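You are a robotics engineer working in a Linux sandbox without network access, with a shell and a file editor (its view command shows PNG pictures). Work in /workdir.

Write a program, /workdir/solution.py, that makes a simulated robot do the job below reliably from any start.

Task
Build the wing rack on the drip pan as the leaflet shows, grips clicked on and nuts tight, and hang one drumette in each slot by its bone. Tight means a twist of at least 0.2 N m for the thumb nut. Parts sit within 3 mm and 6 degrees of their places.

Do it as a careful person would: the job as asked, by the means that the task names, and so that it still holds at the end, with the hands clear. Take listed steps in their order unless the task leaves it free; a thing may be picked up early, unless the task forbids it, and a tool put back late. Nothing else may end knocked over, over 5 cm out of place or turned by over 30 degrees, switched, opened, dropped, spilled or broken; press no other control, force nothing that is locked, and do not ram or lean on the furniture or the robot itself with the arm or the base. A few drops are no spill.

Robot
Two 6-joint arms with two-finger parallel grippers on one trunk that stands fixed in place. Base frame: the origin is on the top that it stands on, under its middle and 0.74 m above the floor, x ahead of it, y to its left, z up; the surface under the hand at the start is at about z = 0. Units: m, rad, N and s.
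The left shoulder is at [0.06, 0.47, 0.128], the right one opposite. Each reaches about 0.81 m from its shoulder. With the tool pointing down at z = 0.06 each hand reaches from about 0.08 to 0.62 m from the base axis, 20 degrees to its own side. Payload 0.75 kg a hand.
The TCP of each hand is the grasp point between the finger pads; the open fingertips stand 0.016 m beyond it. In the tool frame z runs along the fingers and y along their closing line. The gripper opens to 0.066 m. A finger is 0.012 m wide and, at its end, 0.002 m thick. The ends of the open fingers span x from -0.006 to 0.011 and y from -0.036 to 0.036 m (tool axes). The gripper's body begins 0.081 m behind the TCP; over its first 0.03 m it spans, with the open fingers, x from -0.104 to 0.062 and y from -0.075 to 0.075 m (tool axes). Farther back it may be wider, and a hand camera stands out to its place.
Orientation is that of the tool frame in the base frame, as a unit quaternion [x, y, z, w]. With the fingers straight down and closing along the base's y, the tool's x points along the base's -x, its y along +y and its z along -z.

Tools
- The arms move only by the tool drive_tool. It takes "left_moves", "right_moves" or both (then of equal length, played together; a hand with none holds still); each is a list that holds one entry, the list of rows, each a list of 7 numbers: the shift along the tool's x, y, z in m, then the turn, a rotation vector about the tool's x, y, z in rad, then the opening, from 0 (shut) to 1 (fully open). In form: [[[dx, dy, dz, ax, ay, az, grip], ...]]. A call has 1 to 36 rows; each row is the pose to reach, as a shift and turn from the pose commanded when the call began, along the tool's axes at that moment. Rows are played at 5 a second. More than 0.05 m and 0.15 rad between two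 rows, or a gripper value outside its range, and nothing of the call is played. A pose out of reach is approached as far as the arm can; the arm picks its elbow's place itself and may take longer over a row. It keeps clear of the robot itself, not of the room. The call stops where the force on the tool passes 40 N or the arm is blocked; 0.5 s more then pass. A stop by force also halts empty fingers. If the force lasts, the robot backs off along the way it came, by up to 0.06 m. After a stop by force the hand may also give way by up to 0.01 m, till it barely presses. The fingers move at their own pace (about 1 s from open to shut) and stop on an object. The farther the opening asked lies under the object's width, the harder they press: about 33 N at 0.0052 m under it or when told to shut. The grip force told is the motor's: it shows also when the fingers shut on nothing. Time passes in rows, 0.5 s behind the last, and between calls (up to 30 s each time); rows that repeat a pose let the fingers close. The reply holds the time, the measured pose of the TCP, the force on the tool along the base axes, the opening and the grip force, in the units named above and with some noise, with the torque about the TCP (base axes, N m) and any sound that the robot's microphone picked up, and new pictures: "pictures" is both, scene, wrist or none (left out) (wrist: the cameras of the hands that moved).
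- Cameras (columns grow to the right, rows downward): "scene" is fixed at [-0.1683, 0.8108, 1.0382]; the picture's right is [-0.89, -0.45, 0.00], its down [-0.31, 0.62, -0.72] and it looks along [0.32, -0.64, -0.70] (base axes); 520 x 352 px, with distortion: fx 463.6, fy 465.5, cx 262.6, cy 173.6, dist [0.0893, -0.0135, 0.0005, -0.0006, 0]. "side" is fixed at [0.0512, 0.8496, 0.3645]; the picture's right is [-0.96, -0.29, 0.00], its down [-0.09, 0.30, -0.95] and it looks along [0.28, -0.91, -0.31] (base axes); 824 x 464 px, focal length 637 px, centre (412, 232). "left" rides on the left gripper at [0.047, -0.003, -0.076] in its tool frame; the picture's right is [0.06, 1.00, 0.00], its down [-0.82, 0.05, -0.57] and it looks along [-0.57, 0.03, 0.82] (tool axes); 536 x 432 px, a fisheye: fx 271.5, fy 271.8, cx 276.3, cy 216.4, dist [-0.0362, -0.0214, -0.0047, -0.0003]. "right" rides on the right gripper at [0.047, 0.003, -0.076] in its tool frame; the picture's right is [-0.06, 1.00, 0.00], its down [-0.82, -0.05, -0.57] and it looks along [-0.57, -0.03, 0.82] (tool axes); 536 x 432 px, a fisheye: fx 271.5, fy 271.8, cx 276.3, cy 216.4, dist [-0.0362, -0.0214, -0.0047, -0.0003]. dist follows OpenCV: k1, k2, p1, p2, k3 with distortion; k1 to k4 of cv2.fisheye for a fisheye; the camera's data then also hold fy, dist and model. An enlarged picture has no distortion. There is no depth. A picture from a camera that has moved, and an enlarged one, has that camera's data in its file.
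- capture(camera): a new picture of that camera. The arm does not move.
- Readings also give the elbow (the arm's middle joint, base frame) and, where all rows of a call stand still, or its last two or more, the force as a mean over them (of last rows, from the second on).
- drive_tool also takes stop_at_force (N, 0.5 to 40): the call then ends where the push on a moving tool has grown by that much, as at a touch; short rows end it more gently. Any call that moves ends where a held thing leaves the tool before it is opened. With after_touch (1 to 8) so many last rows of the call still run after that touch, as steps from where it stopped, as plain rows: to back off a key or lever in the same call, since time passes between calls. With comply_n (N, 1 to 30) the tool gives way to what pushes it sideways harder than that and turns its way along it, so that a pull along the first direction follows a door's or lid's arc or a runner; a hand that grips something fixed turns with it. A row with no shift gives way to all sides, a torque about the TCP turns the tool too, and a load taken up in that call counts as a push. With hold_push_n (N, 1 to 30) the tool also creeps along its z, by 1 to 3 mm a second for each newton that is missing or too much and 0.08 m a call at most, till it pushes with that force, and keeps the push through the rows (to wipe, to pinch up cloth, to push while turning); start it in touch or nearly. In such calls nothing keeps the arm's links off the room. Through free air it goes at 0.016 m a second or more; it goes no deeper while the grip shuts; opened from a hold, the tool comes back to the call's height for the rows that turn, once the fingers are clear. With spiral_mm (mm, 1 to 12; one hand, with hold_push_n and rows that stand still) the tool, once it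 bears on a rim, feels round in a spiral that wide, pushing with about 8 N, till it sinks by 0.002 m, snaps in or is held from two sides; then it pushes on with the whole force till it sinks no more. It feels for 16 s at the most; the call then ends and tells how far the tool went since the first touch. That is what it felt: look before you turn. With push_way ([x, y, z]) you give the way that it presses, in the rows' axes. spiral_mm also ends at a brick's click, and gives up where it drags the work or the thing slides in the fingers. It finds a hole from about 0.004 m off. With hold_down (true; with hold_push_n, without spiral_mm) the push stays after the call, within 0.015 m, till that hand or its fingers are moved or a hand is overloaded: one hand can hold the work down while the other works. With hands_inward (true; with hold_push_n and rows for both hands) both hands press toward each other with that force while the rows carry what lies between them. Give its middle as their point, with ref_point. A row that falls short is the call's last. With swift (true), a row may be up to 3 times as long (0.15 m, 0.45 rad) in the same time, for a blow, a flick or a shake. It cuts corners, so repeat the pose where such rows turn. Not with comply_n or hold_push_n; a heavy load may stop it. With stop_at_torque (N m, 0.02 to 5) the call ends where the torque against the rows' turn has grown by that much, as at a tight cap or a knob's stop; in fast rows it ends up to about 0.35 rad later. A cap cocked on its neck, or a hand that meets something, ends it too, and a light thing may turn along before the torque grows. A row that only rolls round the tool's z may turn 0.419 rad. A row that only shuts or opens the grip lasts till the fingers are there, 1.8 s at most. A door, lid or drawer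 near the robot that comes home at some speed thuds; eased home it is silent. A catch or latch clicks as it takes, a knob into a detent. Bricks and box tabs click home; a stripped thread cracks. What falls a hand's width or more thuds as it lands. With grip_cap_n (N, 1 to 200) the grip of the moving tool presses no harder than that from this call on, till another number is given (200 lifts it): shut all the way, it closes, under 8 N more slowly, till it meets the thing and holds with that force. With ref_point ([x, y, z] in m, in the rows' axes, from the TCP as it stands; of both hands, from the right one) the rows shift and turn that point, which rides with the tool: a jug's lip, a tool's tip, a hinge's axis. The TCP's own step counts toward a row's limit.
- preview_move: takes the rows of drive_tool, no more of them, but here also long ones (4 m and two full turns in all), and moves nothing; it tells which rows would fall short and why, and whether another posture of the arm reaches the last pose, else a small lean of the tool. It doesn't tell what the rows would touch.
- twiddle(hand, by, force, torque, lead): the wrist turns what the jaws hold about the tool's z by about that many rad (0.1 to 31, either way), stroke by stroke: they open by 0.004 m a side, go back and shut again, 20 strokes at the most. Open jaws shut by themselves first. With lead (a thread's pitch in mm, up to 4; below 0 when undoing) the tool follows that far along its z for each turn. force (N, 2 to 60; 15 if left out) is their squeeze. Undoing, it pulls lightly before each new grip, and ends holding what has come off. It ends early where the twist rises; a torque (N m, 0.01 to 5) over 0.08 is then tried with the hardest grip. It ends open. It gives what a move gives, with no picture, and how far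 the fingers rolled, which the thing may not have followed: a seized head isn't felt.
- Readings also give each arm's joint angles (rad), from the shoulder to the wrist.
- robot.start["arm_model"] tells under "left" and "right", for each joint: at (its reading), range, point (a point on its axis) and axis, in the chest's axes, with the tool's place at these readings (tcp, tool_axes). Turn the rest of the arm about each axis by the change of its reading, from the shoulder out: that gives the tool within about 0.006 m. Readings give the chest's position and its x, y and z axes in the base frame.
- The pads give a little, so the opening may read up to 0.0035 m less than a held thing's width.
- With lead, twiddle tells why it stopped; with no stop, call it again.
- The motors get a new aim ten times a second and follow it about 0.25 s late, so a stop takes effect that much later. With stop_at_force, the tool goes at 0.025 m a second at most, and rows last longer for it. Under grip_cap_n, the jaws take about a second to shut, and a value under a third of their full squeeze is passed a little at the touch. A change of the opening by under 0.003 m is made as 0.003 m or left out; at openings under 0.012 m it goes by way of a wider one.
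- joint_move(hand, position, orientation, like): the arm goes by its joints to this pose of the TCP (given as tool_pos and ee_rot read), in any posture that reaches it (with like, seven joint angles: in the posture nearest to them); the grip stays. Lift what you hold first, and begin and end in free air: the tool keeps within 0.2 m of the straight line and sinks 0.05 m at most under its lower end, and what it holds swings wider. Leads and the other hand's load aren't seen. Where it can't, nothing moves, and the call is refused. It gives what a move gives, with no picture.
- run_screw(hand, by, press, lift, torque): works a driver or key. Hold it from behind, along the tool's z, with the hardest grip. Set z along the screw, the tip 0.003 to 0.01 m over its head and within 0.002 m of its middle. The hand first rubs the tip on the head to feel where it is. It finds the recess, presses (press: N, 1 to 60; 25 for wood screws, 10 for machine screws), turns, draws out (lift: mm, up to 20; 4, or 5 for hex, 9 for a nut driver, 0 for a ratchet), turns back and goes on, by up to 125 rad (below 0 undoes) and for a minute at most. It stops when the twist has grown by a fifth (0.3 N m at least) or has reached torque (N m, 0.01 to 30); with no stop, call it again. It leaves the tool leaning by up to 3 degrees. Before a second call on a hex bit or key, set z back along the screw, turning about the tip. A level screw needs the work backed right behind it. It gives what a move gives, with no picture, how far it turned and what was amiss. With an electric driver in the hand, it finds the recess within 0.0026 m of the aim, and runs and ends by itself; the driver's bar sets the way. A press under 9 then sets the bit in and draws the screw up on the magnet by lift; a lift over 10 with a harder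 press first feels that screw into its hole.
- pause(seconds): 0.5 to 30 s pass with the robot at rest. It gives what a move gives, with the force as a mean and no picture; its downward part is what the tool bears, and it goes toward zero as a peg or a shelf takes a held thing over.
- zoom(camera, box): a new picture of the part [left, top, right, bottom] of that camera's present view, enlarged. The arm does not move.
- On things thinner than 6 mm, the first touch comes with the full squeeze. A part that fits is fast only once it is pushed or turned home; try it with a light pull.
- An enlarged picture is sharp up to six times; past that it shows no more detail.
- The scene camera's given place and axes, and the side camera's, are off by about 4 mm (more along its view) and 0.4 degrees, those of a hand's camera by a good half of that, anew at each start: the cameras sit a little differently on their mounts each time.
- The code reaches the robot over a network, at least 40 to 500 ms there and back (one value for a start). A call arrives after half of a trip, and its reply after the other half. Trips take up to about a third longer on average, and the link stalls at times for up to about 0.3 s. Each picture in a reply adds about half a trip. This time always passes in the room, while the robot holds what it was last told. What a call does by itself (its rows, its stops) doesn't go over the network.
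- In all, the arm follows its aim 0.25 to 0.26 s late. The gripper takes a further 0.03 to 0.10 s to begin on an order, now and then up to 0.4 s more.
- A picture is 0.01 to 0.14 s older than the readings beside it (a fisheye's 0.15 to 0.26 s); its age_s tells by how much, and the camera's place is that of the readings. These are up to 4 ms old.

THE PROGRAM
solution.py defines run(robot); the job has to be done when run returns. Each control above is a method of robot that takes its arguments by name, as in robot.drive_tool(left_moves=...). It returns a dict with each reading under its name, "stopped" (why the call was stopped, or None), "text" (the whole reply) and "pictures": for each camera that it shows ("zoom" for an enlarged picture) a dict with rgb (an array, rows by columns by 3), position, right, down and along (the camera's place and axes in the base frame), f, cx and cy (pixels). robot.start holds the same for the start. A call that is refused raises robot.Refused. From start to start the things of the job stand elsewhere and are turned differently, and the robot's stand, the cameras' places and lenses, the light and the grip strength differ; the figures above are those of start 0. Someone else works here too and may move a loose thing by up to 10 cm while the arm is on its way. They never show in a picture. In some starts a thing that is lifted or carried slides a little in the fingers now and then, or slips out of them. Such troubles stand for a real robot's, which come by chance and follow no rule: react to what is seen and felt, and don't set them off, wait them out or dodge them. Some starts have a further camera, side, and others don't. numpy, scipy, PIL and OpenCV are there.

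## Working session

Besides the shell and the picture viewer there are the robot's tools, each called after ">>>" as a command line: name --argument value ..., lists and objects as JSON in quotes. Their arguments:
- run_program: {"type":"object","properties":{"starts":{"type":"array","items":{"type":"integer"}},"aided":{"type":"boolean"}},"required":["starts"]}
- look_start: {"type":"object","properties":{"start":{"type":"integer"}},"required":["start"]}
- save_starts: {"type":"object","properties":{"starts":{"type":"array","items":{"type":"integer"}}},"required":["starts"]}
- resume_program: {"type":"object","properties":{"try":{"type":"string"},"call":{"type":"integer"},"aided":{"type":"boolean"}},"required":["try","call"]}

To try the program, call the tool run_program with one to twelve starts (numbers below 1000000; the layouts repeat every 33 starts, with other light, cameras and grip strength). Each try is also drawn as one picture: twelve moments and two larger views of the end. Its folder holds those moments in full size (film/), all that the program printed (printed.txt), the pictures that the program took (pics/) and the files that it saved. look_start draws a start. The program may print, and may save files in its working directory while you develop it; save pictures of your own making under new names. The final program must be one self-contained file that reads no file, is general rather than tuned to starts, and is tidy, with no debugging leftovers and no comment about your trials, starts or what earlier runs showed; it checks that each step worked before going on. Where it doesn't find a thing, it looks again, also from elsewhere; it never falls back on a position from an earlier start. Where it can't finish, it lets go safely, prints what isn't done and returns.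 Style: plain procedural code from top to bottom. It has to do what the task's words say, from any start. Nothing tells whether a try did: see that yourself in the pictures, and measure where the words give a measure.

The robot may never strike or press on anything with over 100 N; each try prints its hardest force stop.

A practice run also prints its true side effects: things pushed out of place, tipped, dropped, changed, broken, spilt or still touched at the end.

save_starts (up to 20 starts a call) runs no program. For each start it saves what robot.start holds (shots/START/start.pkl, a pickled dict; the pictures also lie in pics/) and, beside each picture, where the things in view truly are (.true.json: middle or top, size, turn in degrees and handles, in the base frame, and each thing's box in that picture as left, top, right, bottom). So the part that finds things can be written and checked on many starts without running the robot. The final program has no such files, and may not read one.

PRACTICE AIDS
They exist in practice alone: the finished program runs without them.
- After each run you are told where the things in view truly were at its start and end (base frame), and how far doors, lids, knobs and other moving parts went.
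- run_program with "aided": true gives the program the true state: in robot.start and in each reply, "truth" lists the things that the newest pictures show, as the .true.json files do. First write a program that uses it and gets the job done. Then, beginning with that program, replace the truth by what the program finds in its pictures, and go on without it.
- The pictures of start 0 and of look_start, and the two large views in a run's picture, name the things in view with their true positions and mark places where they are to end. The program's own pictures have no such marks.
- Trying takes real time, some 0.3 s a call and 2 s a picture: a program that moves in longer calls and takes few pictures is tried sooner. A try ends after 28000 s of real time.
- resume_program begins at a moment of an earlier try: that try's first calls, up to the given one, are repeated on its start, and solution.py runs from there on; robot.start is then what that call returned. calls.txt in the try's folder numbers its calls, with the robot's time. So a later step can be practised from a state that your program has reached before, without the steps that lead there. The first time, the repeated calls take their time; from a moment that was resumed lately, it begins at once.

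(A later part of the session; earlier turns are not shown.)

```bash
cd /workdir; cat src/40_motion.py src/45_setup.py
```

```text
# ---------------------------------------------------------------- moving an arm
# Poses are true poses. Each is turned into the command that makes the soft, sticky joints stop there.

STIFFNESS = np.array([43.0, 265, 227, 10, 37, 10.4])           # N m per rad
SAG = np.array([0, 3.0, 3.0, 15, 12, 0]) * 1e-3                # rad per N m of the arm's own weight
PLAY = np.array([3.2, 10.5, 6.5, 1.2, 1.2, 5.0]) * 1e-3         # rad lost to friction
FULL_OPENING = 0.066


class Trouble(Exception):
    """A step did not work; it may be tried again."""


def lose(thing):
    """Mark a thing as one that has to be searched for. Returns the trouble to raise."""
    thing.update(lost=True, seat=None)
    return Trouble(f"a {thing['name']} is not where it was")


def call(control, **arguments):
    try:
        reply = getattr(LINK["robot"], control)(**arguments)
    except LINK["robot"].Refused as refusal:
        raise Trouble(f"{control} was refused: {refusal}") from refusal
    if "left_tool_pos" in reply:
        LINK["reading"] = reply
    for grip in named("grip"):
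        grip["clicked"] |= bool(grip["hand"]) and "snap" in str(reply.get("heard"))
    return reply


def held_by(hand):
    return next((thing for thing in THINGS if thing["hand"] == hand), None)


def aim_of(hand):
    """The true pose that the hand was last sent to."""
    return forward(hand, ARM[hand]["joints"] + ARM[hand]["offsets"]["value"])[:2]


def slipped_out(hand):
    thing = held_by(hand)
    return thing is not None and opening(hand) < 0.5 * thing["width"]


def command_for(hand, push=None):
    """The pose to command for the wanted joint angles, pushing with this force."""
    arm = ARM[hand]
    push = arm["push"] if push is None else push
    pos, rot, axes, points = forward(hand, arm["joints"] + arm["offsets"]["value"])
    wrist = pos - WRIST_TO_TCP * rot[:, 2]
    weights = ((1, 7.8, 0.3 * points[1] + 0.7 * points[2]), (2, 7.2, 0.37 * points[2] + 0.63 * wrist),
               (4, 7.0, wrist + 0.09 * rot[:, 2]))
    torque = sum(weight * jacobian(axes, points, at)[2] * (np.arange(6) <= last) for last, weight, at in weights)
    extra = SAG * torque + PLAY * arm["way"] + arm["bias"] + push @ jacobian(axes, points, pos)[:3] / STIFFNESS
    return forward(hand, arm["joints"] + extra)[:2]


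def take_stock(hand):
    """After a call that ended on its own: go on from where the hand is."""
    arm = ARM[hand]
    arm.update(joints=read_joints(hand), command=read_pose(hand), way=np.zeros(6), bias=np.zeros(6),
               push=np.zeros(3), in_step=False)


def get_in_step(hand):
    """Give the command anew in the base frame, since rows only tell changes. The hand must be free."""
    if not ARM[hand]["in_step"]:
        pos, rot = command_for(hand)
        call("joint_move", hand=hand, position=pos.tolist(), orientation=Rotation.from_matrix(rot).as_quat().tolist())
        ARM[hand].update(command=(pos, rot), in_step=True)


def play(hand, commands, **options):
    arm, rows, last = ARM[hand], [], ARM[hand]["command"]
    for pos, rot in commands:
        shift, twist = pos - last[0], turn_vector(rot @ last[1].T)
        count = int(max(norm(shift) / 0.049, norm(twist) / 0.148)) + 1
        rows += [nudged(last, np.r_[shift, twist] * (k + 1) / count) for k in range(count)]
        last = pos, rot
    for first in range(0, len(rows), 36):
        steps = [compose(inverse(arm["command"]), pose) for pose in rows[first:first + 36]]
        moves = [[*shift.tolist(), *turn_vector(twist).tolist(), arm["grip"]] for shift, twist in steps]
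        reply = call("drive_tool", **{hand + "_moves": [moves]}, **options)
        arm["command"] = rows[first:first + 36][-1]
        if reply["stopped"]:
            take_stock(hand)
            raise Trouble(f"the {hand} hand was stopped: {reply['stopped']}")
    (pos, rot), aim = tool_pose(hand), aim_of(hand)
    if norm(pos - aim[0]) > 0.04 or norm(turn_vector(rot @ aim[1].T)) > 0.25:
        take_stock(hand)
        get_in_step(hand)
        raise Trouble(f"the {hand} hand did not get to where it was sent")
    if slipped_out(hand):
        raise Trouble(f"the {held_by(hand)['name']} slipped out of the fingers")


def follow(hand, poses, rest=0):
    arm, commands = ARM[hand], []
    for pose in poses:
        joints = solve_joints(hand, pose, arm["joints"] + arm["offsets"]["value"]) - arm["offsets"]["value"]
        arm["way"] = np.clip(arm["way"] + (joints - arm["joints"]) / 0.002, -1, 1)
        arm["joints"] = joints
        commands.append(command_for(hand))
    play(hand, commands + commands[-1:] * rest)


def between(hand, start, end, step, ease=False):
    """Poses on the straight way, turning the way round that the wrist can."""
    (yaw, lean), (end_yaw, end_lean) = yaw_and_lean(start[1]), yaw_and_lean(end[1])
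    swing = wrap((end_yaw - roll_of(hand, end)) - (yaw - roll_of(hand, start)))
    change = roll_of(hand, end) - roll_of(hand, start) + swing
    angle = np.hypot(change, norm(end_lean - lean))
    count = int(max(norm(end[0] - start[0]) / step, angle / min(0.14, 8 * step))) + 1
    shares = list(np.arange(1, count + 1) / count)
    if ease:
        shares[-1:] = 1 - np.array([0.45, 0.15, 0]) / count
    return [within_reach(hand, (start[0] + share * (end[0] - start[0]),
                                turn(lean + share * (end_lean - lean)) @ pointing_down(yaw + share * change)))
            for share in shares]


def move(hand, pose, step=0.012, rest=0):
    follow(hand, between(hand, aim_of(hand), pose, step, ease=step > 0.005), rest)


def rise(hand, height, step=0.012):
    move(hand, raised(aim_of(hand), height), step)


def settle(hand, tolerance=1.2 * MM, height=3 * MM, tip=None, roll=0.009):
    """Correct until the tip (a point in the tool frame) is this near its aim.

    The heavy joints stick, so the last millimetres sideways are made up with the wrist.
    """
    arm, tip = ARM[hand], np.zeros(3) if tip is None else tip
    for attempt in range(8):
        joints = read_joints(hand)
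        pos, rot, axes, points = forward(hand, joints + arm["offsets"]["value"])
        rates, error = jacobian(axes, points, pos + rot @ tip)[:3], arm["joints"] - joints
        miss = rates @ error
        stretch = jacobian(axes, points, pos - WRIST_TO_TCP * rot[:, 2])[:2, 1:3] @ error[1:3]
        heavy = abs(miss[2]) > height or norm(stretch) > 3 * MM
        step = error * [abs(error[0]) > 0.004, heavy, heavy, 0, 0, abs(error[5]) > roll]
        if abs(miss[2]) < height and norm(miss[:2]) < tolerance and (attempt > 2 or not step.any()):
            break
        arm["way"] = np.where(np.abs(step) > 0.002, np.sign(step), arm["way"])
        step *= 0.8
        step[3:5] = np.linalg.lstsq(rates[:2, 3:5], (miss - rates @ step)[:2], rcond=0.05)[0]
        step[3:5] *= 0.6 + 0.4 * ramp(norm(step[3:5]), 0.005, 0.015)
        arm["bias"] = np.clip(arm["bias"] + step, -0.025, 0.025)
        play(hand, [command_for(hand)] * 2)
    return miss


def press(hand, force):
    """Build up a downward push from where the hand is aimed, or take it back."""
    start, end = ARM[hand]["push"], -force * UP
    ARM[hand]["push"], rows = end, int(norm(end - start) / 4) + 1
    if norm(end - start):
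        play(hand, [command_for(hand, start + min(row / rows, 1) * (end - start)) for row in range(1, rows + 2)])


def set_grip(hand, width, **options):
    ARM[hand]["grip"] = float(np.clip(width / FULL_OPENING, 0, 1))
    play(hand, [ARM[hand]["command"]], **options)


def roll(hand, angle, width, step=0.41, **options):
    """Set the opening, then roll the tool about its own axis. Tells why it was stopped, if it was."""
    arm = ARM[hand]
    arm["grip"] = width / FULL_OPENING
    rows = [[0, 0, 0, 0, 0, float(part), arm["grip"]] for part in np.linspace(0, angle, int(abs(angle) / step) + 2)]
    stopped = call("drive_tool", **{hand + "_moves": [rows]}, **options)["stopped"]
    sense = np.sign(arm["model"]["axis"][5] @ arm["model"]["rot"][:, 2])
    arm.update(joints=arm["joints"] + [0, 0, 0, 0, 0, sense * angle], command=turned_by(arm["command"], angle))
    if stopped:
        take_stock(hand)
    return stopped


# ---------------------------------------------------------------- keeping clear

def gap_to(points, shape):
    return min((points @ planes[:, :3].T + planes[:, 3]).max(1).min() for planes in shape["solids"])


def surroundings(hand, ignore=(), alone=False):
    """What this hand may run into, as (pose, shape)."""
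    found = [(pose_of(thing), thing["shape"]) for thing in THINGS
             if thing["value"] is not None and thing["hand"] != hand and not any(thing is one for one in ignore)]
    return found + FIXTURES + [(tool_pose(other(hand)), shape) for shape in (HAND_BODY, fingers_shape(66)) if not alone]


def least_gap(parts, things, enough=0.03):
    """The least gap between two lists of (pose, shape)."""
    least = enough
    for (pos, rot), shape in parts:
        points = shape["bulk"] @ rot.T + pos
        low, high = points.min(0) - least, points.max(0) + least
        for (at, axes), solid in things:
            if norm(np.clip(at, low, high) - at) < solid["size"]:
                near = solid["bulk"] @ axes.T + at
                if (near.min(0) < high).all() and (near.max(0) > low).all():
                    least = min(least, gap_to((near - pos) @ rot, shape), gap_to((points - at) @ axes, solid))
    return least


def clearance(pose, width, things, load=None, enough=0.03):
    """The least gap between the hand at this pose, with its load (pose in the hand, shape), and the things."""
    parts = [(pose, HAND_BODY), (pose, fingers_shape(round(width / MM)))]
    return least_gap(parts + ([(compose(pose, load[0]), load[1])] if load else []), things, enough)


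def posture_cost(hand, pose, width, lift=0.0):
    """How awkward it is for the arm to stand here, over the bare table, and to rise by lift."""
    tips, body = lowest_of(pose, fingers_shape(round(width / MM))), lowest_of(pose, HAND_BODY)
    if tips < 0.001 or body < 0.008 or not can_reach(hand, pose) or not can_reach(hand, raised(pose, lift)):
        return np.inf
    spare = min(spare_reach(hand, pose), spare_reach(hand, raised(pose, lift)))
    return (3 * ramp(spare, 0.035, 0) ** 2 + (roll_of(hand, pose) / np.pi) ** 2 + (np.arccos(min(-pose[1][2, 2], 1)) / 0.65) ** 2
            + 2 * ramp(tips, 0.004, 0.001) + 2 * ramp(body, 0.025, 0.008))


def backed_off(pose, distance):
    """The tool pose drawn up so far along the fingers' inner faces."""
    closing = pose[1][:, 1]
    return pose[0] + distance * unit(UP - closing[2] * closing), pose[1]


def crowding_cost(pose, width, things, lift=0.0):
    """How near the hand comes to these things when it stands here and when it rises by lift."""
    poses = pose, backed_off(pose, lift)
    body = least_gap([(one, HAND_BODY) for one in poses], things, 0.02)
    gap = least_gap([(one, fingers_shape(round(width / MM))) for one in poses], things, min(body, 0.006))
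    return 4 * ramp(gap, 0.006, 0) ** 2 + 40 * ramp(gap, 0.0005, -0.005) + 4 * ramp(body, 0.02, 0) ** 2


def cheapest(options, further_cost, limit=24.0):
    """The option whose cost is least once the further cost, which is slow to reckon, is added. None if none will do."""
    best = None
    for option in sorted(options, key=lambda option: option["cost"]):
        cost = option["cost"] + further_cost(option) if option["cost"] < limit else limit
        if cost < limit:
            best, limit = dict(option, cost=cost), cost
    return best


def travel(hand, goal, rest=2):
    """Go to a pose in free air, as high over the things as need be."""
    arm, thing = ARM[hand], held_by(hand)
    start, goal, things = aim_of(hand), within_reach(hand, goal), surroundings(hand)
    load, width = thing and (thing["value"], thing["shape"]), opening(hand)
    hang = start[0][2] - lowest_of(compose(start, load[0]), load[1]) if thing else 0
    lowest = max(hang, 0.02) + (0.11 if norm(flat(goal[0] - start[0])) > 0.08 else 0)
    step, routes = 0.025 if thing else 0.04, []
    ends = [clearance(pose, width, things, load) for pose in (start, goal)]
    for height in lowest + np.arange(0, 0.25, 0.03):
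        over = [within_reach(hand, raised(pose, max(0, height - pose[0][2]))) for pose in (start, goal)]
        stops = [start] + [pose for pose, end in zip(over, (start, goal)) if pose[0][2] > end[0][2] + MM] + [goal]
        legs = list(zip(stops, stops[1:]))
        short = max(min(0.025, *(gap + 0.25 * norm(pose[0] - end[0]) for gap, end in zip(ends, (start, goal))))
                    - clearance(pose, width, things, load) for a, b in legs for pose in between(hand, a, b, 0.03))
        routes.append((short, height, legs))
        if short < 4 * MM:
            break
    legs = min(routes, key=lambda route: route[0] + 0.02 * route[1])[2]
    arm["bias"] = np.zeros(6)
    follow(hand, [pose for a, b in legs for pose in between(hand, a, b, step, ease=True)], rest)
    get_in_step(hand)


def park(hand):
    """Rest the hand beside its own shoulder, out of the other's way."""
    place = np.array([0.3, 0.45 * side_of(hand), 0.27])
    if norm(aim_of(hand)[0] - place) > 0.05:
        travel(hand, (place, pointing_down(0)), rest=0)


# ---------------------------------------------------------------- taking pictures

def viewpoint(hand, point, yaw, distance, pitch, off):
    """The tool pose whose camera sees the point so far off the fingers' direction."""
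    rot = pointing_down(yaw, pitch)
    camera = point - distance * rot @ [-np.sin(off), 0, np.cos(off)]
    return camera - rot @ ARM[hand]["mount"]["value"][0], rot


def wide_view(hand):
    return make_view(hand, call("capture", camera=hand)["pictures"][hand])


def close_view(hand, points, margin=12):
    """An enlarged picture of these points, or the whole one if they spread too far."""
    arm = ARM[hand]
    pos, rot = compose(tool_pose(hand), arm["mount"]["value"])
    pixels = to_pixels(arm["lens"], (np.array(points) - pos) @ rot)
    middle, half = (pixels.max(0) + pixels.min(0)) / 2, np.maximum(np.ptp(pixels, axis=0) / 2 + margin, 36)
    corners = np.clip([middle - half, middle + half], 0, arm["size"])
    if half.max() > 150 or np.ptp(corners, axis=0).min() < 30:
        return wide_view(hand)
    return make_view(hand, call("zoom", camera=hand, box=corners.astype(int).ravel().tolist())["pictures"]["zoom"])
def set_up(robot):
    start = robot.start
    LINK.update(robot=robot, reading=start)
    BELIEF.update(cov=np.zeros((0, 0)), estimates=[])
    THINGS.clear()
    chest, level = np.array(start["chest position"]), np.eye(3)
    for hand in HANDS:
        given, picture = start["arm_model"][hand], start["pictures"][hand]
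        model = dict(at=np.array(given["at"])[JOINTS], axis=unit(np.array(given["axis"])[JOINTS]),
                     point=np.array(given["point"])[JOINTS] + chest, tcp=np.array(given["tcp"]) + chest,
                     rot=orthonormal(np.array(given["tool_axes"]).T), range=np.array(given["range"])[JOINTS].T)
        mount = compose(inverse(read_pose(hand)), camera_pose(picture))
        ARM[hand] = dict(model=model, given_mount=mount, grip=1.0, table=[], size=picture["rgb"].shape[1::-1],
                         lens={key: picture[key] for key in ("f", "fy", "cx", "cy", "dist", "model")},
                         offsets=new_estimate([0.02, 0.015, 0.02, 0.035, 0.04, 0.035], value=np.zeros(6)),
                         mount=new_estimate(spread(2.5, 2.5, 0.3, 0.3), value=mount))
        take_stock(hand)
    for name, count in dict(pan=1, leaflet=1, grip=2, cup=1, post=2, plate=1, nut=2, drumette=12).items():
        for _ in range(count):
            new_thing(name, SHAPES[name])
    pole = plain_shape(lathe([(58, 0), (58, 30), (24, 110)], 12), lathe([(24, 0), (24, 700)], 12))
    base = plain_shape(lathe([(128, 0), (128, 25), (87, 90), (87, 172)], 16))   # with the berth that the arm gives it
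    FIXTURES[:] = [((np.zeros(3), level), pole)] + [((flat(shoulder(hand)), level), base) for hand in HANDS]
```

```bash
cd /workdir; cat src/50_find.py
```

```text
# ---------------------------------------------------------------- finding things

CELL = 2.5 * MM
TABLE = np.stack(np.meshgrid(np.arange(-0.1, 0.72, CELL), np.arange(-0.7, 0.7, CELL), 0.0, indexing="ij"), -1)[:, :, 0]


def open_pixels(view, height=0.0):
    """Which pixels show what lies at this height, rather than the robot, the rack, the leaflet or the lens's rim."""
    level, known = 0.022 if height < 0.08 else RACK_TOP * MM + 0.005, view.setdefault("open", {})
    if level not in known:
        rows, columns = view["image"].shape[:2]
        pixels = np.stack(np.meshgrid(np.arange(2, columns, 4), np.arange(2, rows, 4)), -1)
        pos, rot = eye(view)
        rays = to_rays(view["lens"], pixels.reshape(-1, 2)) @ rot.T
        ends = pos + rays * ((pos[2] - level) / np.maximum(-rays[:, [2]], 0.1))
        solids = [solid for solid in blockers(view) if solid[0] is None or solid[0]["name"] == "leaflet" or solid[0]["seat"]]
        free = ~hidden(ends, pos, solids).reshape(pixels.shape[:2]) & in_picture(view, pixels)
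        known[level] = cv2.resize(cv2.erode(free.astype(np.uint8) * 255, np.ones((3, 3))), (columns, rows))
    return known[level]


def shows(view, pixels, height):
    return (sample(open_pixels(view, height), pixels) > 127) & in_picture(view, pixels)


def colours(view):
    """Lightness, redness and blueness of every pixel, as logarithms."""
    logs = np.log(view["image"] + 8)
    return np.dstack([logs[..., 1], logs[..., 0] - logs[..., 1], logs[..., 2] - logs[..., 1]])


def learn_table_colour(view):
    usable = colours(view)[(open_pixels(view) > 127) & (view["image"].max(2) < 250)]
    ARM[view["hand"]]["table"].append(np.median(usable[usable[:, 0] > np.percentile(usable[:, 0], 65)], axis=0))


def tint_of(name, view):
    """How much each pixel looks like this kind, by its colour relative to the bare table."""
    relative = colours(view) - np.median(ARM[view["hand"]]["table"], axis=0)
    return TINTS[name](*np.moveaxis(relative, 2, 0)).astype(np.float32)


TINTS = dict(
    pan=lambda light, red, blue: ramp(light, -0.2, -0.5) * ramp(blue - red, -0.05, 0.1),
    grip=lambda light, red, blue: ramp(red, 0.45, 0.7) * ramp(red + blue, 0.25, 0.5),
    nut=lambda light, red, blue: ramp(light, -0.65, -1.3) * ramp(red - blue, 0.45, 0.25),
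    drumette=lambda light, red, blue: ramp(red, 0.2, 0.35) * ramp(red + blue, -0.25, -0.1) * ramp(red + blue, 0.5, 0.3))
BLOTS = dict(pan=(10, 154, 84, 24), grip=(14, 32, 9, 8), nut=(14, 11, 11, 8), drumette=(27, 14, 14, 12))


def sight_weights(view, height):
    """How well the view shows each cell of the table's grid at this height, and at which pixel."""
    points, camera = TABLE + height * UP, eye(view)
    pixels = project(view, points, camera)
    way = camera[0] - points
    distance = np.linalg.norm(way, axis=2)
    weight = (way[..., 2] / distance).clip(0) ** 4 / np.maximum(distance / 0.3, 0.7)
    return (weight * shows(view, pixels, height)).astype(np.float32), pixels


def peaks(score, kinds, count, apart):
    """The best cells of a score map, as (score, position, which kind of pattern scored there)."""
    score, found = score.copy(), []
    for _ in range(count):
        at = np.unravel_index(score.argmax(), score.shape)
        found.append((score[at], TABLE[at], kinds[at]))
        score[np.linalg.norm(TABLE - TABLE[at], axis=2) < apart] = -1
    return found


def blot_scores(name, views, yaws, level=0.0):
    """For each cell, how well a blot of this thing's colour and size fits there, and at which of the yaws."""
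    height, length, width, border = np.array(BLOTS[name]) * MM
    total, weights = 0, 0.03
    for view in views:
        weight, pixels = sight_weights(view, level + height)
        total, weights = total + weight * (2 * sample(tint_of(name, view), pixels) - 1), weights + weight
    half = int((np.hypot(length, width) + border) / CELL) + 1
    grid, scores = np.stack(np.mgrid[-half:half + 1, -half:half + 1], -1) * CELL, []
    for yaw in yaws:
        outside = (np.abs(grid @ spin(yaw)[:2, :2]) - (length, width)).max(2)
        core, rim = outside < 0, (outside > CELL) & (outside < CELL + border)
        pattern = 0.6 * core / core.sum() - 0.4 * rim / rim.sum()
        scores.append(cv2.filter2D(total / weights, -1, pattern.astype(np.float32), borderType=cv2.BORDER_CONSTANT))
    return np.max(scores, 0), np.argmax(scores, 0)


def slopes_at(view, pixels):
    """How fast the logarithm of each colour changes to the right and downward at these pixels."""
    if "slopes" not in view:
        logs = cv2.GaussianBlur(np.log(view["image"] + 12), (0, 0), 0.8)
        view["slopes"] = [cv2.Sobel(logs, -1, dx, 1 - dx, scale=1000).astype(np.int16) for dx in (1, 0)]
    return [sample(slope, pixels) / np.float32(8000) for slope in view["slopes"]]


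def outline_scores(shape, views, poses, allowed, used=4):
    """For each allowed cell, how well this shape's edges show if it is there, and at which of the poses."""
    block, sights = 14, [sight_weights(view, poses[0][0][2] + 0.02)[0] for view in views]
    best, best_pose = np.full(allowed.shape, -1.0), np.zeros(allowed.shape, int)
    for i, j in np.unique(np.argwhere(allowed) // block, axis=0) * block:
        cells = np.s_[i:i + block, j:j + block]
        ranking = np.argsort([-sight[cells].mean() for sight in sights])
        for number, (shift, rot) in enumerate(poses):
            places = TABLE[cells].reshape(-1, 3) + shift
            probe = dict(shape=shape, value=(places.mean(0), rot), hand=None)
            total, count = 0, 20
            for view in (views[k] for k in ranking[:used]):
                own, _, normals, cues = expected_edges(view, probe, solids_of(probe, probe["value"], shape))
                if len(own):
                    pick = np.linspace(0, len(own) - 1, min(len(own), 70)).astype(int)
                    pixels = project(view, places[:, None] + own[pick] @ rot.T)
                    seen = shows(view, pixels, shift[2])
                    (dx, dy), (nx, ny) = slopes_at(view, pixels), normals[pick].T[..., None]
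                    across, along = dx * nx + dy * ny, np.abs(dx * ny - dy * nx).mean(2)
                    across = np.where(cues[pick].any(1), (across * cues[pick]).sum(2), np.abs(across).mean(2)).clip(0)
                    total, count = total + (seen * (across - along) / (across + along + 0.03)).sum(1), count + seen.sum(1)
            score = (total / count + np.zeros(len(places))).reshape(best[cells].shape)
            best_pose[cells] = np.where(score > best[cells], number, best_pose[cells])
            best[cells] = np.maximum(score, best[cells])
    return best, best_pose


def area(x, y):
    return (TABLE[..., 0] > x[0]) & (TABLE[..., 0] < x[1]) & (TABLE[..., 1] > y[0]) & (TABLE[..., 1] < y[1])


def around(point, radius):
    return np.linalg.norm(TABLE - flat(point), axis=2) < radius


EVERYWHERE = area((0.04, 0.69), (-0.68, 0.68)) | area((-0.07, 0.05), (-0.38, 0.38))
# half sizes of the patch round each kind in which no other thing's middle can stand
FOOTPRINTS = dict(pan=(160, 92), grip=(36, 14), cup=(26, 26), post=(20, 20), plate=(150, 52), nut=(18, 18),
                  drumette=(26, 26), leaflet=(112, 220))
# per kind: the height it stands at, how unsure that, its lean and yaw are, its yaws, its least score and share of edges
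STANDING = dict(pan=(0, 0.2, 0.1, 4, range(-40, 41, 4), 0.2, 0.4), leaflet=(-3, 1, 0.3, 0.5, [0], 0.25, 0.4),
                grip=(5, 4, 4, 6, range(0, 180, 10), 0.55, 0.33), cup=(0, 0.5, 0.2, 0, [0], 0.25, 0.33),
                post=(8, 1, 0.7, 5, [0], 0.15, 0.36), plate=(20, 1.5, 0.3, 2, range(-12, 13, 4), 0.25, 0.4),
                nut=(5, 4, 3, 0, [0], 0.25, 0.4), drumette=(5, 1.5, 1.5, 10, [0], 0.2, 0.3))
# per kind: the levels in mm on which it may come to rest when it has fallen
LEVELS = dict(nut=(4, RACK_TOP), post=(4, 18), plate=(4, 20, RACK_TOP + 8))
FALLEN = spread(5, 5, 10, 9)


def postures(name, yaw):
    """The orientations in which a kind may come to rest."""
    if name == "grip":
        return [spin(yaw) @ turn([roll * DEG, 0, 0]) for roll in (0, 90, -90, 30, -30, 60, -60, 180)]
    if name == "plate":
        return [spin(angle * DEG) for angle in range(0, 180, 4)]
    level, tilts, step = dict(nut=((0, 180), (40, 65, 90), 45), cup=((0, 180), (18, 90), 45),
                              post=((0,), (90,), 8), drumette=((0,), (97,), 20))[name]
    return ([tilted(0, tilt * DEG) for tilt in level]
            + [tilted(toward * DEG, tilt * DEG) for tilt in tilts for toward in range(0, 360, step)])


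def unclaimed(thing):
    """The cells where this thing may be, given where the others are."""
    free = EVERYWHERE.copy()
    for (pos, _), shape in FIXTURES[:3]:
        free &= np.linalg.norm(TABLE - pos, axis=2) > shape["bulk"][:, 0].max() + 0.006
    for one in THINGS:
        if one is not thing and one["value"] is not None and not one["hand"] and not one["seat"]:
            if one["name"] != "pan" or thing["name"] in ("cup", "nut") and not thing["plan"]:
                middle = spot_on(one, 0.1) if one["name"] == "leaflet" else middle_of(one)
                free &= (np.abs((TABLE - middle) @ spin(heading(one)))[..., :2] > np.array(FOOTPRINTS[one["name"]]) * MM).any(2)
    return free


def best_views(views, point, count):
    def worth(view):
        camera = eye(view)
        pixels = project(view, point + 0.025 * np.array([[1, 0, 0], [-1, 0, 0], [0, 1, 0], [0, -1, 0], [0, 0, 1]]), camera)
        return shows(view, pixels[None], point[2]).mean() ** 2 * unit(camera[0] - point)[2] / norm(camera[0] - point)
    return [view for view in sorted(views, key=worth, reverse=True)[:count] if worth(view) > 0]


def prospects(name, views, allowed, count, level=None):
    """The points that look most like this kind, as (score, point, guesses): upright, or lying anyhow on this level."""
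    height, z, lean, turned, yaws, least_score, _ = STANDING[name]
    shape, yaws, upright = SHAPES[name], np.array(yaws) * DEG, level is None
    base = (height if upright else level) * MM * UP
    sigma = spread(25 if name == "pan" else 5, z, turned, lean) if upright else FALLEN
    if name in BLOTS:
        patterns = [[spin(yaw)] if upright else postures(name, yaw) for yaw in yaws]
        scores, best = blot_scores(name, views, yaws, 0 if upright else base[2] - 4 * MM)
    else:
        patterns = [[rot] for rot in (map(spin, yaws) if upright else postures(name, 0))]
        scores, best = outline_scores(shape, views, [resting(shape, rot, base) for rot, in patterns], allowed, 4 if upright else 1)
    return [(score, point + base, [(resting(shape, rot, point + base), sigma) for rot in patterns[number]])
            for score, point, number in peaks(np.where(allowed, scores, -1), best, count, 0.026) if score > least_score]


def tried_out(thing, views, point, guesses):
    """The match of that guess for a thing near this point which shows best. The thing stays unknown."""
    views, results = best_views(views, point + 0.02 * UP, 3), []
    for guess in guesses:
        set_thing(thing, *guess)
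        results.append(match(views, [thing])[0])
    thing["value"] = None
    return max(results, key=lambda result: (result["share"] - 0.2) * result["count"])


def spot(things, views, region):
    """Find things of one kind that stand upright in these views. Returns those that were not found."""
    name, missing = things[0]["name"], list(things)
    for thing in things:
        thing.update(value=None, hand=None, inspected=name not in ("grip", "cup", "nut"))
    places = prospects(name, views, region & unclaimed(things[0]), len(things) + 3)
    if name not in BLOTS:
        places.sort(key=lambda place: -place[0] - tried_out(things[0], views, *place[1:])["share"])
    for _, point, guesses in places:
        if missing and unclaimed(missing[0])[tuple(((point - TABLE[0, 0])[:2] / CELL).round().astype(int))]:
            if fit_best(best_views(views, point + 0.02 * UP, 3), missing[:1], guesses, need=STANDING[name][-1]):
                missing.pop(0)
            else:
                missing[0]["value"] = None
    return missing


def has_room(thing, pose):
    """Whether a thing at this pose would be outside all other things."""
    middle = pose[0] + pose[1] @ thing["shape"]["middle"]
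    others = [(pose_of(one), one["shape"]) for one in THINGS if one is not thing and one["value"] is not None]
    return middle[2] > 0 and all(gap_to(((middle - pos) @ rot)[None], shape) > 0 for (pos, rot), shape in others + FIXTURES)


def sightings(thing, views, region):
    """The poses, upright or fallen, in which these views may show a thing; the likeliest first."""
    name, found = thing["name"], []
    thing.update(value=None, hand=None, shape=SHAPES[name], inspected=False)
    for level in LEVELS.get(name, (4,)):
        allowed = region & (unclaimed(thing) if level < RACK_TOP else around(named("pan")[0]["value"][0], 0.16))
        for score, point, guesses in prospects(name, views, allowed, 3 if name in BLOTS else 8, level):
            result = tried_out(thing, views, point, guesses)
            if result["share"] > (0.2 if name in BLOTS else 0.3) and has_room(thing, result["pose"]):
                found.append((score * (result["share"] - 0.2) * result["count"], result["pose"]))
                note("sighting", name, score, result["share"], result["count"], result["pose"][0] * 1000, "lean", turn_onto(UP, result["pose"][1][:, 2]) / DEG)
    return [pose for _, pose in sorted(found, key=lambda one: -one[0])]


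def looks_right(view, thing):
    """Whether a thing's colour shows where it is believed to be."""
    if thing["name"] not in ("grip", "nut"):
        return True
    height, length, width, _ = np.array(BLOTS[thing["name"]]) * MM
    points = np.array([spot_on(thing, x * length, y * width, height) for x in (-0.7, -0.35, 0.35, 0.7) for y in (-0.5, 0, 0.5)])
    pixels, solids = project(view, points), [solid for solid in blockers(view) if solid[0] is not thing]
    seen = in_picture(view, pixels) & ~hidden(points, eye(view)[0], solids)
    return seen.sum() < 3 or sample(tint_of(thing["name"], view), pixels[None])[0, seen].mean() > 0.4


def outline_of(thing, low=-1.0, high=1.0):
    pos, rot = pose_of(thing)
    points = thing["shape"]["bulk"]
    return points[(points[:, 2] > low) & (points[:, 2] < high)] @ rot.T + pos


def look_from(hand, point, yaw, distance=0.3, pitch=0.0, off=10 * DEG):
    """A picture of this point, from farther away if the hand would come near something."""
    things = surroundings(hand)
    for extra in np.arange(0, 0.2, 0.02):
        pose = within_reach(hand, viewpoint(hand, np.array(point, float), yaw, distance + extra, pitch, off))
        if clearance(pose, FULL_OPENING, things, enough=0.05) > 0.04:
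            break
    travel(hand, pose)
    return wide_view(hand)


def face_anew(thing, earlier):
    """Bring a free hand's camera to see a thing well, from another side than in the earlier views. Tells which, if any."""
    middle, points = middle_of(thing), outline_of(thing)[::3]
    ways = [(view["hand"], unit(flat(eye(view)[0] - middle))) for view in earlier]
    solids = [solid for one in THINGS if one is not thing and one["value"] is not None
              for solid in solids_of(one, pose_of(one), one["shape"])]
    options = []
    for hand, yaw, pitch, far in product(HANDS, ALL_ROUND, (-5, 10, 25), (0, 0.04, 0.1)):
        pose = viewpoint(hand, middle, yaw * DEG, 0.125 + thing["shape"]["size"] + far, pitch * DEG, 20 * DEG)
        camera = compose(pose, ARM[hand]["mount"]["value"])[0]
        alike = sum(6 * max(unit(flat(camera - middle)) @ way, 0) ** 2 + (hand != used) for used, way in ways)
        if not held_by(hand):
            cost = posture_cost(hand, pose, FULL_OPENING) + alike + 20 * far + 0.5 * (pitch < 0)
            options.append(dict(cost=cost, hand=hand, pose=pose, camera=camera))
    best = cheapest(options, lambda option: 8 * hidden(points, option["camera"], solids).mean() + 20 * ramp(
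        clearance(option["pose"], FULL_OPENING, surroundings(option["hand"], alone=True)), 0.025, 0.01), 20)
    if best:
        park(other(best["hand"]))
        ARM[best["hand"]]["grip"] = 1.0
        travel(best["hand"], best["pose"])
    return best and best["hand"]


def guesses_for(thing):
    """The ways in which a thing may rest where it was last seen, upright first."""
    name, shape, pose = thing["name"], thing["shape"], thing["value"]
    _, z, lean, turned = STANDING[name][:4]
    point = flat(middle_of(thing)) + max(lowest_of(pose, shape), 0.002) * UP
    upright = resting(shape, spin(heading(thing)), point)
    if name == "post":
        flipped = compose(pose, (SHOULDER * MM * UP, tilted(0, np.pi)))
        others = [compose(one, (shift * MM * UP, np.eye(3))) for one in (pose, flipped) for shift in range(-45, 46, 15)]
    else:
        others = [resting(shape, rot, point) for rot in postures(name, heading(thing))]
    return [(upright, spread(4, z, turned, 0.3))] + [(one, FALLEN) for one in [pose] + others]


def straighten(thing):
    """A round thing's own yaw means nothing: choose it so that its y axis is level."""
    pos, rot = thing["value"]
    if thing["name"] in ("cup", "nut", "drumette") and tilt_of(rot) > 3 * DEG:
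        thing.update(value=(pos, tilted(bearing(rot[:, 2]), tilt_of(rot))), shape=SHAPES[thing["name"]])


def inspect(thing):
    """See from two sides how a thing stands or lies. Tells whether it is there."""
    views, thing["lost"] = [], True
    for _ in range(2):
        hand = face_anew(thing, views)
        if not hand:
            return False
        views.append(close_view(hand, outline_of(thing), 30))
    seen = fit_best(views, [thing], guesses_for(thing), sure=1 if thing["name"] in ("grip", "post") else 0.55)
    seen = seen and has_room(thing, thing["value"])
    thing.update(inspected=seen, lost=not seen)
    straighten(thing)
    note("inspected", thing["name"], thing["inspected"], thing["value"][0] * 1000, "lean", turn_onto(UP, thing["value"][1][:, 2]) / DEG, "low", lowest_of(thing["value"], thing["shape"]) * 1000)
    return seen


def calibrate(hand):
    """Learn this arm's joint offsets from views of the pan from several sides. Returns the views."""
    pan, toward, views, good = named("pan")[0], -90 * DEG * side_of(hand), [], 0
    for yaw, pitch, distance, along, across in CALIBRATION_VIEWS * 2:
        centre = pan["value"][0] if pan["value"] else [0.33, 0, 0] + flat(RANDOM.uniform(-0.04, 0.04, 2)) * len(views[:1])
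        views.append(look_from(hand, centre + [along, across * side_of(hand), 0], yaw * toward, distance, pitch * DEG))
        learn_table_colour(views[-1])
        if pan["value"] is not None and fit(views[-1:], [pan], 0.3) or not spot([pan], views[-1:], area((0.1, 0.6), (-0.3, 0.3))):
            good += 1
        if good == len(CALIBRATION_VIEWS):
            return views
    raise Trouble("the pan is not to be seen")


CALIBRATION_VIEWS = [(0.5, 0, 0.33, -0.03, 0.03), (0.9, 15, 0.26, -0.04, 0.03), (1.7, 0, 0.24, 0.0, 0.05),
                     (1.2, 25, 0.2, 0.08, 0.02), (0.0, 15, 0.24, 0.0, 0.05), (-0.6, -10, 0.24, -0.08, 0.05),
                     (0.6, -15, 0.2, -0.1, 0.04), (0.2, 20, 0.27, 0.03, 0.03)]
SURVEY_VIEWS = [(0.47, 0.24, 0, 15), (0.33, 0.25, 0, 0), (0.18, 0.22, 0, 0), (0.03, 0.2, 0, 0), (0.3, 0.38, -90, 0), (0.42, 0.42, 0, 0)]


def survey():
    """Calibrate both arms and find what is to be seen from above."""
    views, pan = [], named("pan")[0]
    for hand in HANDS:
        park(hand)
    for hand in ("right", "left"):
        views += calibrate(hand)
        for x, y, yaw, pitch in SURVEY_VIEWS:
            views.append(look_from(hand, (x, y * side_of(hand), 0), yaw * side_of(hand) * DEG, 0.32, pitch * DEG))
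            fit(views[-1:], [pan])
        park(hand)
    x, y, _ = pan["value"][0]
    for name, region in (("leaflet", area((x + 0.14, x + 0.34), (y - 0.12, y + 0.12))), ("grip", EVERYWHERE), ("drumette", EVERYWHERE),
                         ("plate", area((0.15, 0.5), (y + 0.12, y + 0.32))), ("post", area((0.15, 0.62), (y - 0.33, y - 0.1))),
                         ("nut", EVERYWHERE), ("cup", EVERYWHERE)):
        for view in views:
            view.pop("open", None)
        missing = spot(named(name), views, region)
        for thing in missing if name in ("grip", "nut") else ():
            for pose in sightings(thing, views, region)[:1]:
                set_thing(thing, pose, FALLEN)
        note(name, "missing", len(missing), [(t["value"][0] * 1000, round(heading(t) / DEG)) for t in named(name) if t["value"] is not None])
    for thing in THINGS:
        if thing["value"] is None and thing["name"] in ("plate", "post"):
            find_again(thing)
        thing["home"] = thing["value"]
    near, far = sorted((post["value"][0] for post in named("post")), key=lambda pos: pos[0])
    FIXTURES.append((((near + far) / 2, spin(bearing(far - near))), SHAPES["board"]))
    FIXTURES.append((named("plate")[0]["value"], SHAPES["rest"]))
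    for side in (1, -1):
        points = np.array([flat(one["value"][0]) for one in named("drumette") if one["value"] and one["value"][0][1] * side > 0])
        if len(points) == 6 and np.linalg.norm(points - points.mean(0), axis=1).max() < 0.085:
            along = np.linalg.svd(points - points.mean(0))[2][0]
            FIXTURES.append(((points.mean(0), spin(bearing(along))), SHAPES["tray"]))
    return True


def views_round(centre):
    """Pictures from above of the table round this point, one after the other."""
    hand = min(HANDS, key=lambda hand: norm(centre - shoulder(hand)) + (held_by(hand) is not None))
    park(other(hand))
    ARM[hand]["grip"] = 1.0
    yaw = bearing(centre - shoulder(hand))
    for ahead, swing in ((0.03, 0), (-0.06, 0), (0, 1.3), (0, -1.3)):
        yield look_from(hand, centre + spin(yaw) @ [ahead, 0, 0], yaw + swing, 0.28, 10 * DEG)


def views_all_over():
    for hand in HANDS:
        park(other(hand))
        for x, y, yaw, pitch in SURVEY_VIEWS + [(0.38, 0.03, -60, 15), (0.15, 0.03, -60, 0)]:
            point = [x, y * side_of(hand), 0] + flat(RANDOM.uniform(-0.03, 0.03, 2))
            yield look_from(hand, point, yaw * side_of(hand) * DEG, 0.32, pitch * DEG)


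def views_under_rack():
    for hand, x in product(HANDS, (-70, 70)):
        park(other(hand))
        yield look_from(hand, seat_pose(seat(x, 0, 20))[0], -90 * DEG * side_of(hand), 0.27, 30 * DEG, 22 * DEG)


def searches(centre):
    """Ever wider searches for what was last over this point, as (views, region)."""
    views = []
    for view in views_round(centre) if centre is not None else ():
        views.append(view)
        if len(views) % 2 == 0:
            yield views, around(centre, 0.08 + 0.03 * len(views))
    if seated("plate"):
        yield list(views_under_rack()), around(named("pan")[0]["value"][0], 0.17)
    yield list(views_all_over()), EVERYWHERE


def find_again(thing):
    """Search for a thing, and make sure of it from close by."""
    last, wrong = thing["value"], []
    for views, region in searches(last and flat(middle_of(thing))):
        for pose in sightings(thing, views, region)[:3]:
            set_thing(thing, pose, FALLEN)
            if all(norm(pose[0] - point) > 0.005 for point in wrong) and inspect(thing):
                return
            wrong.append(pose[0])
    thing["value"] = last
    raise Trouble(f"a {thing['name']} is not to be seen")
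```

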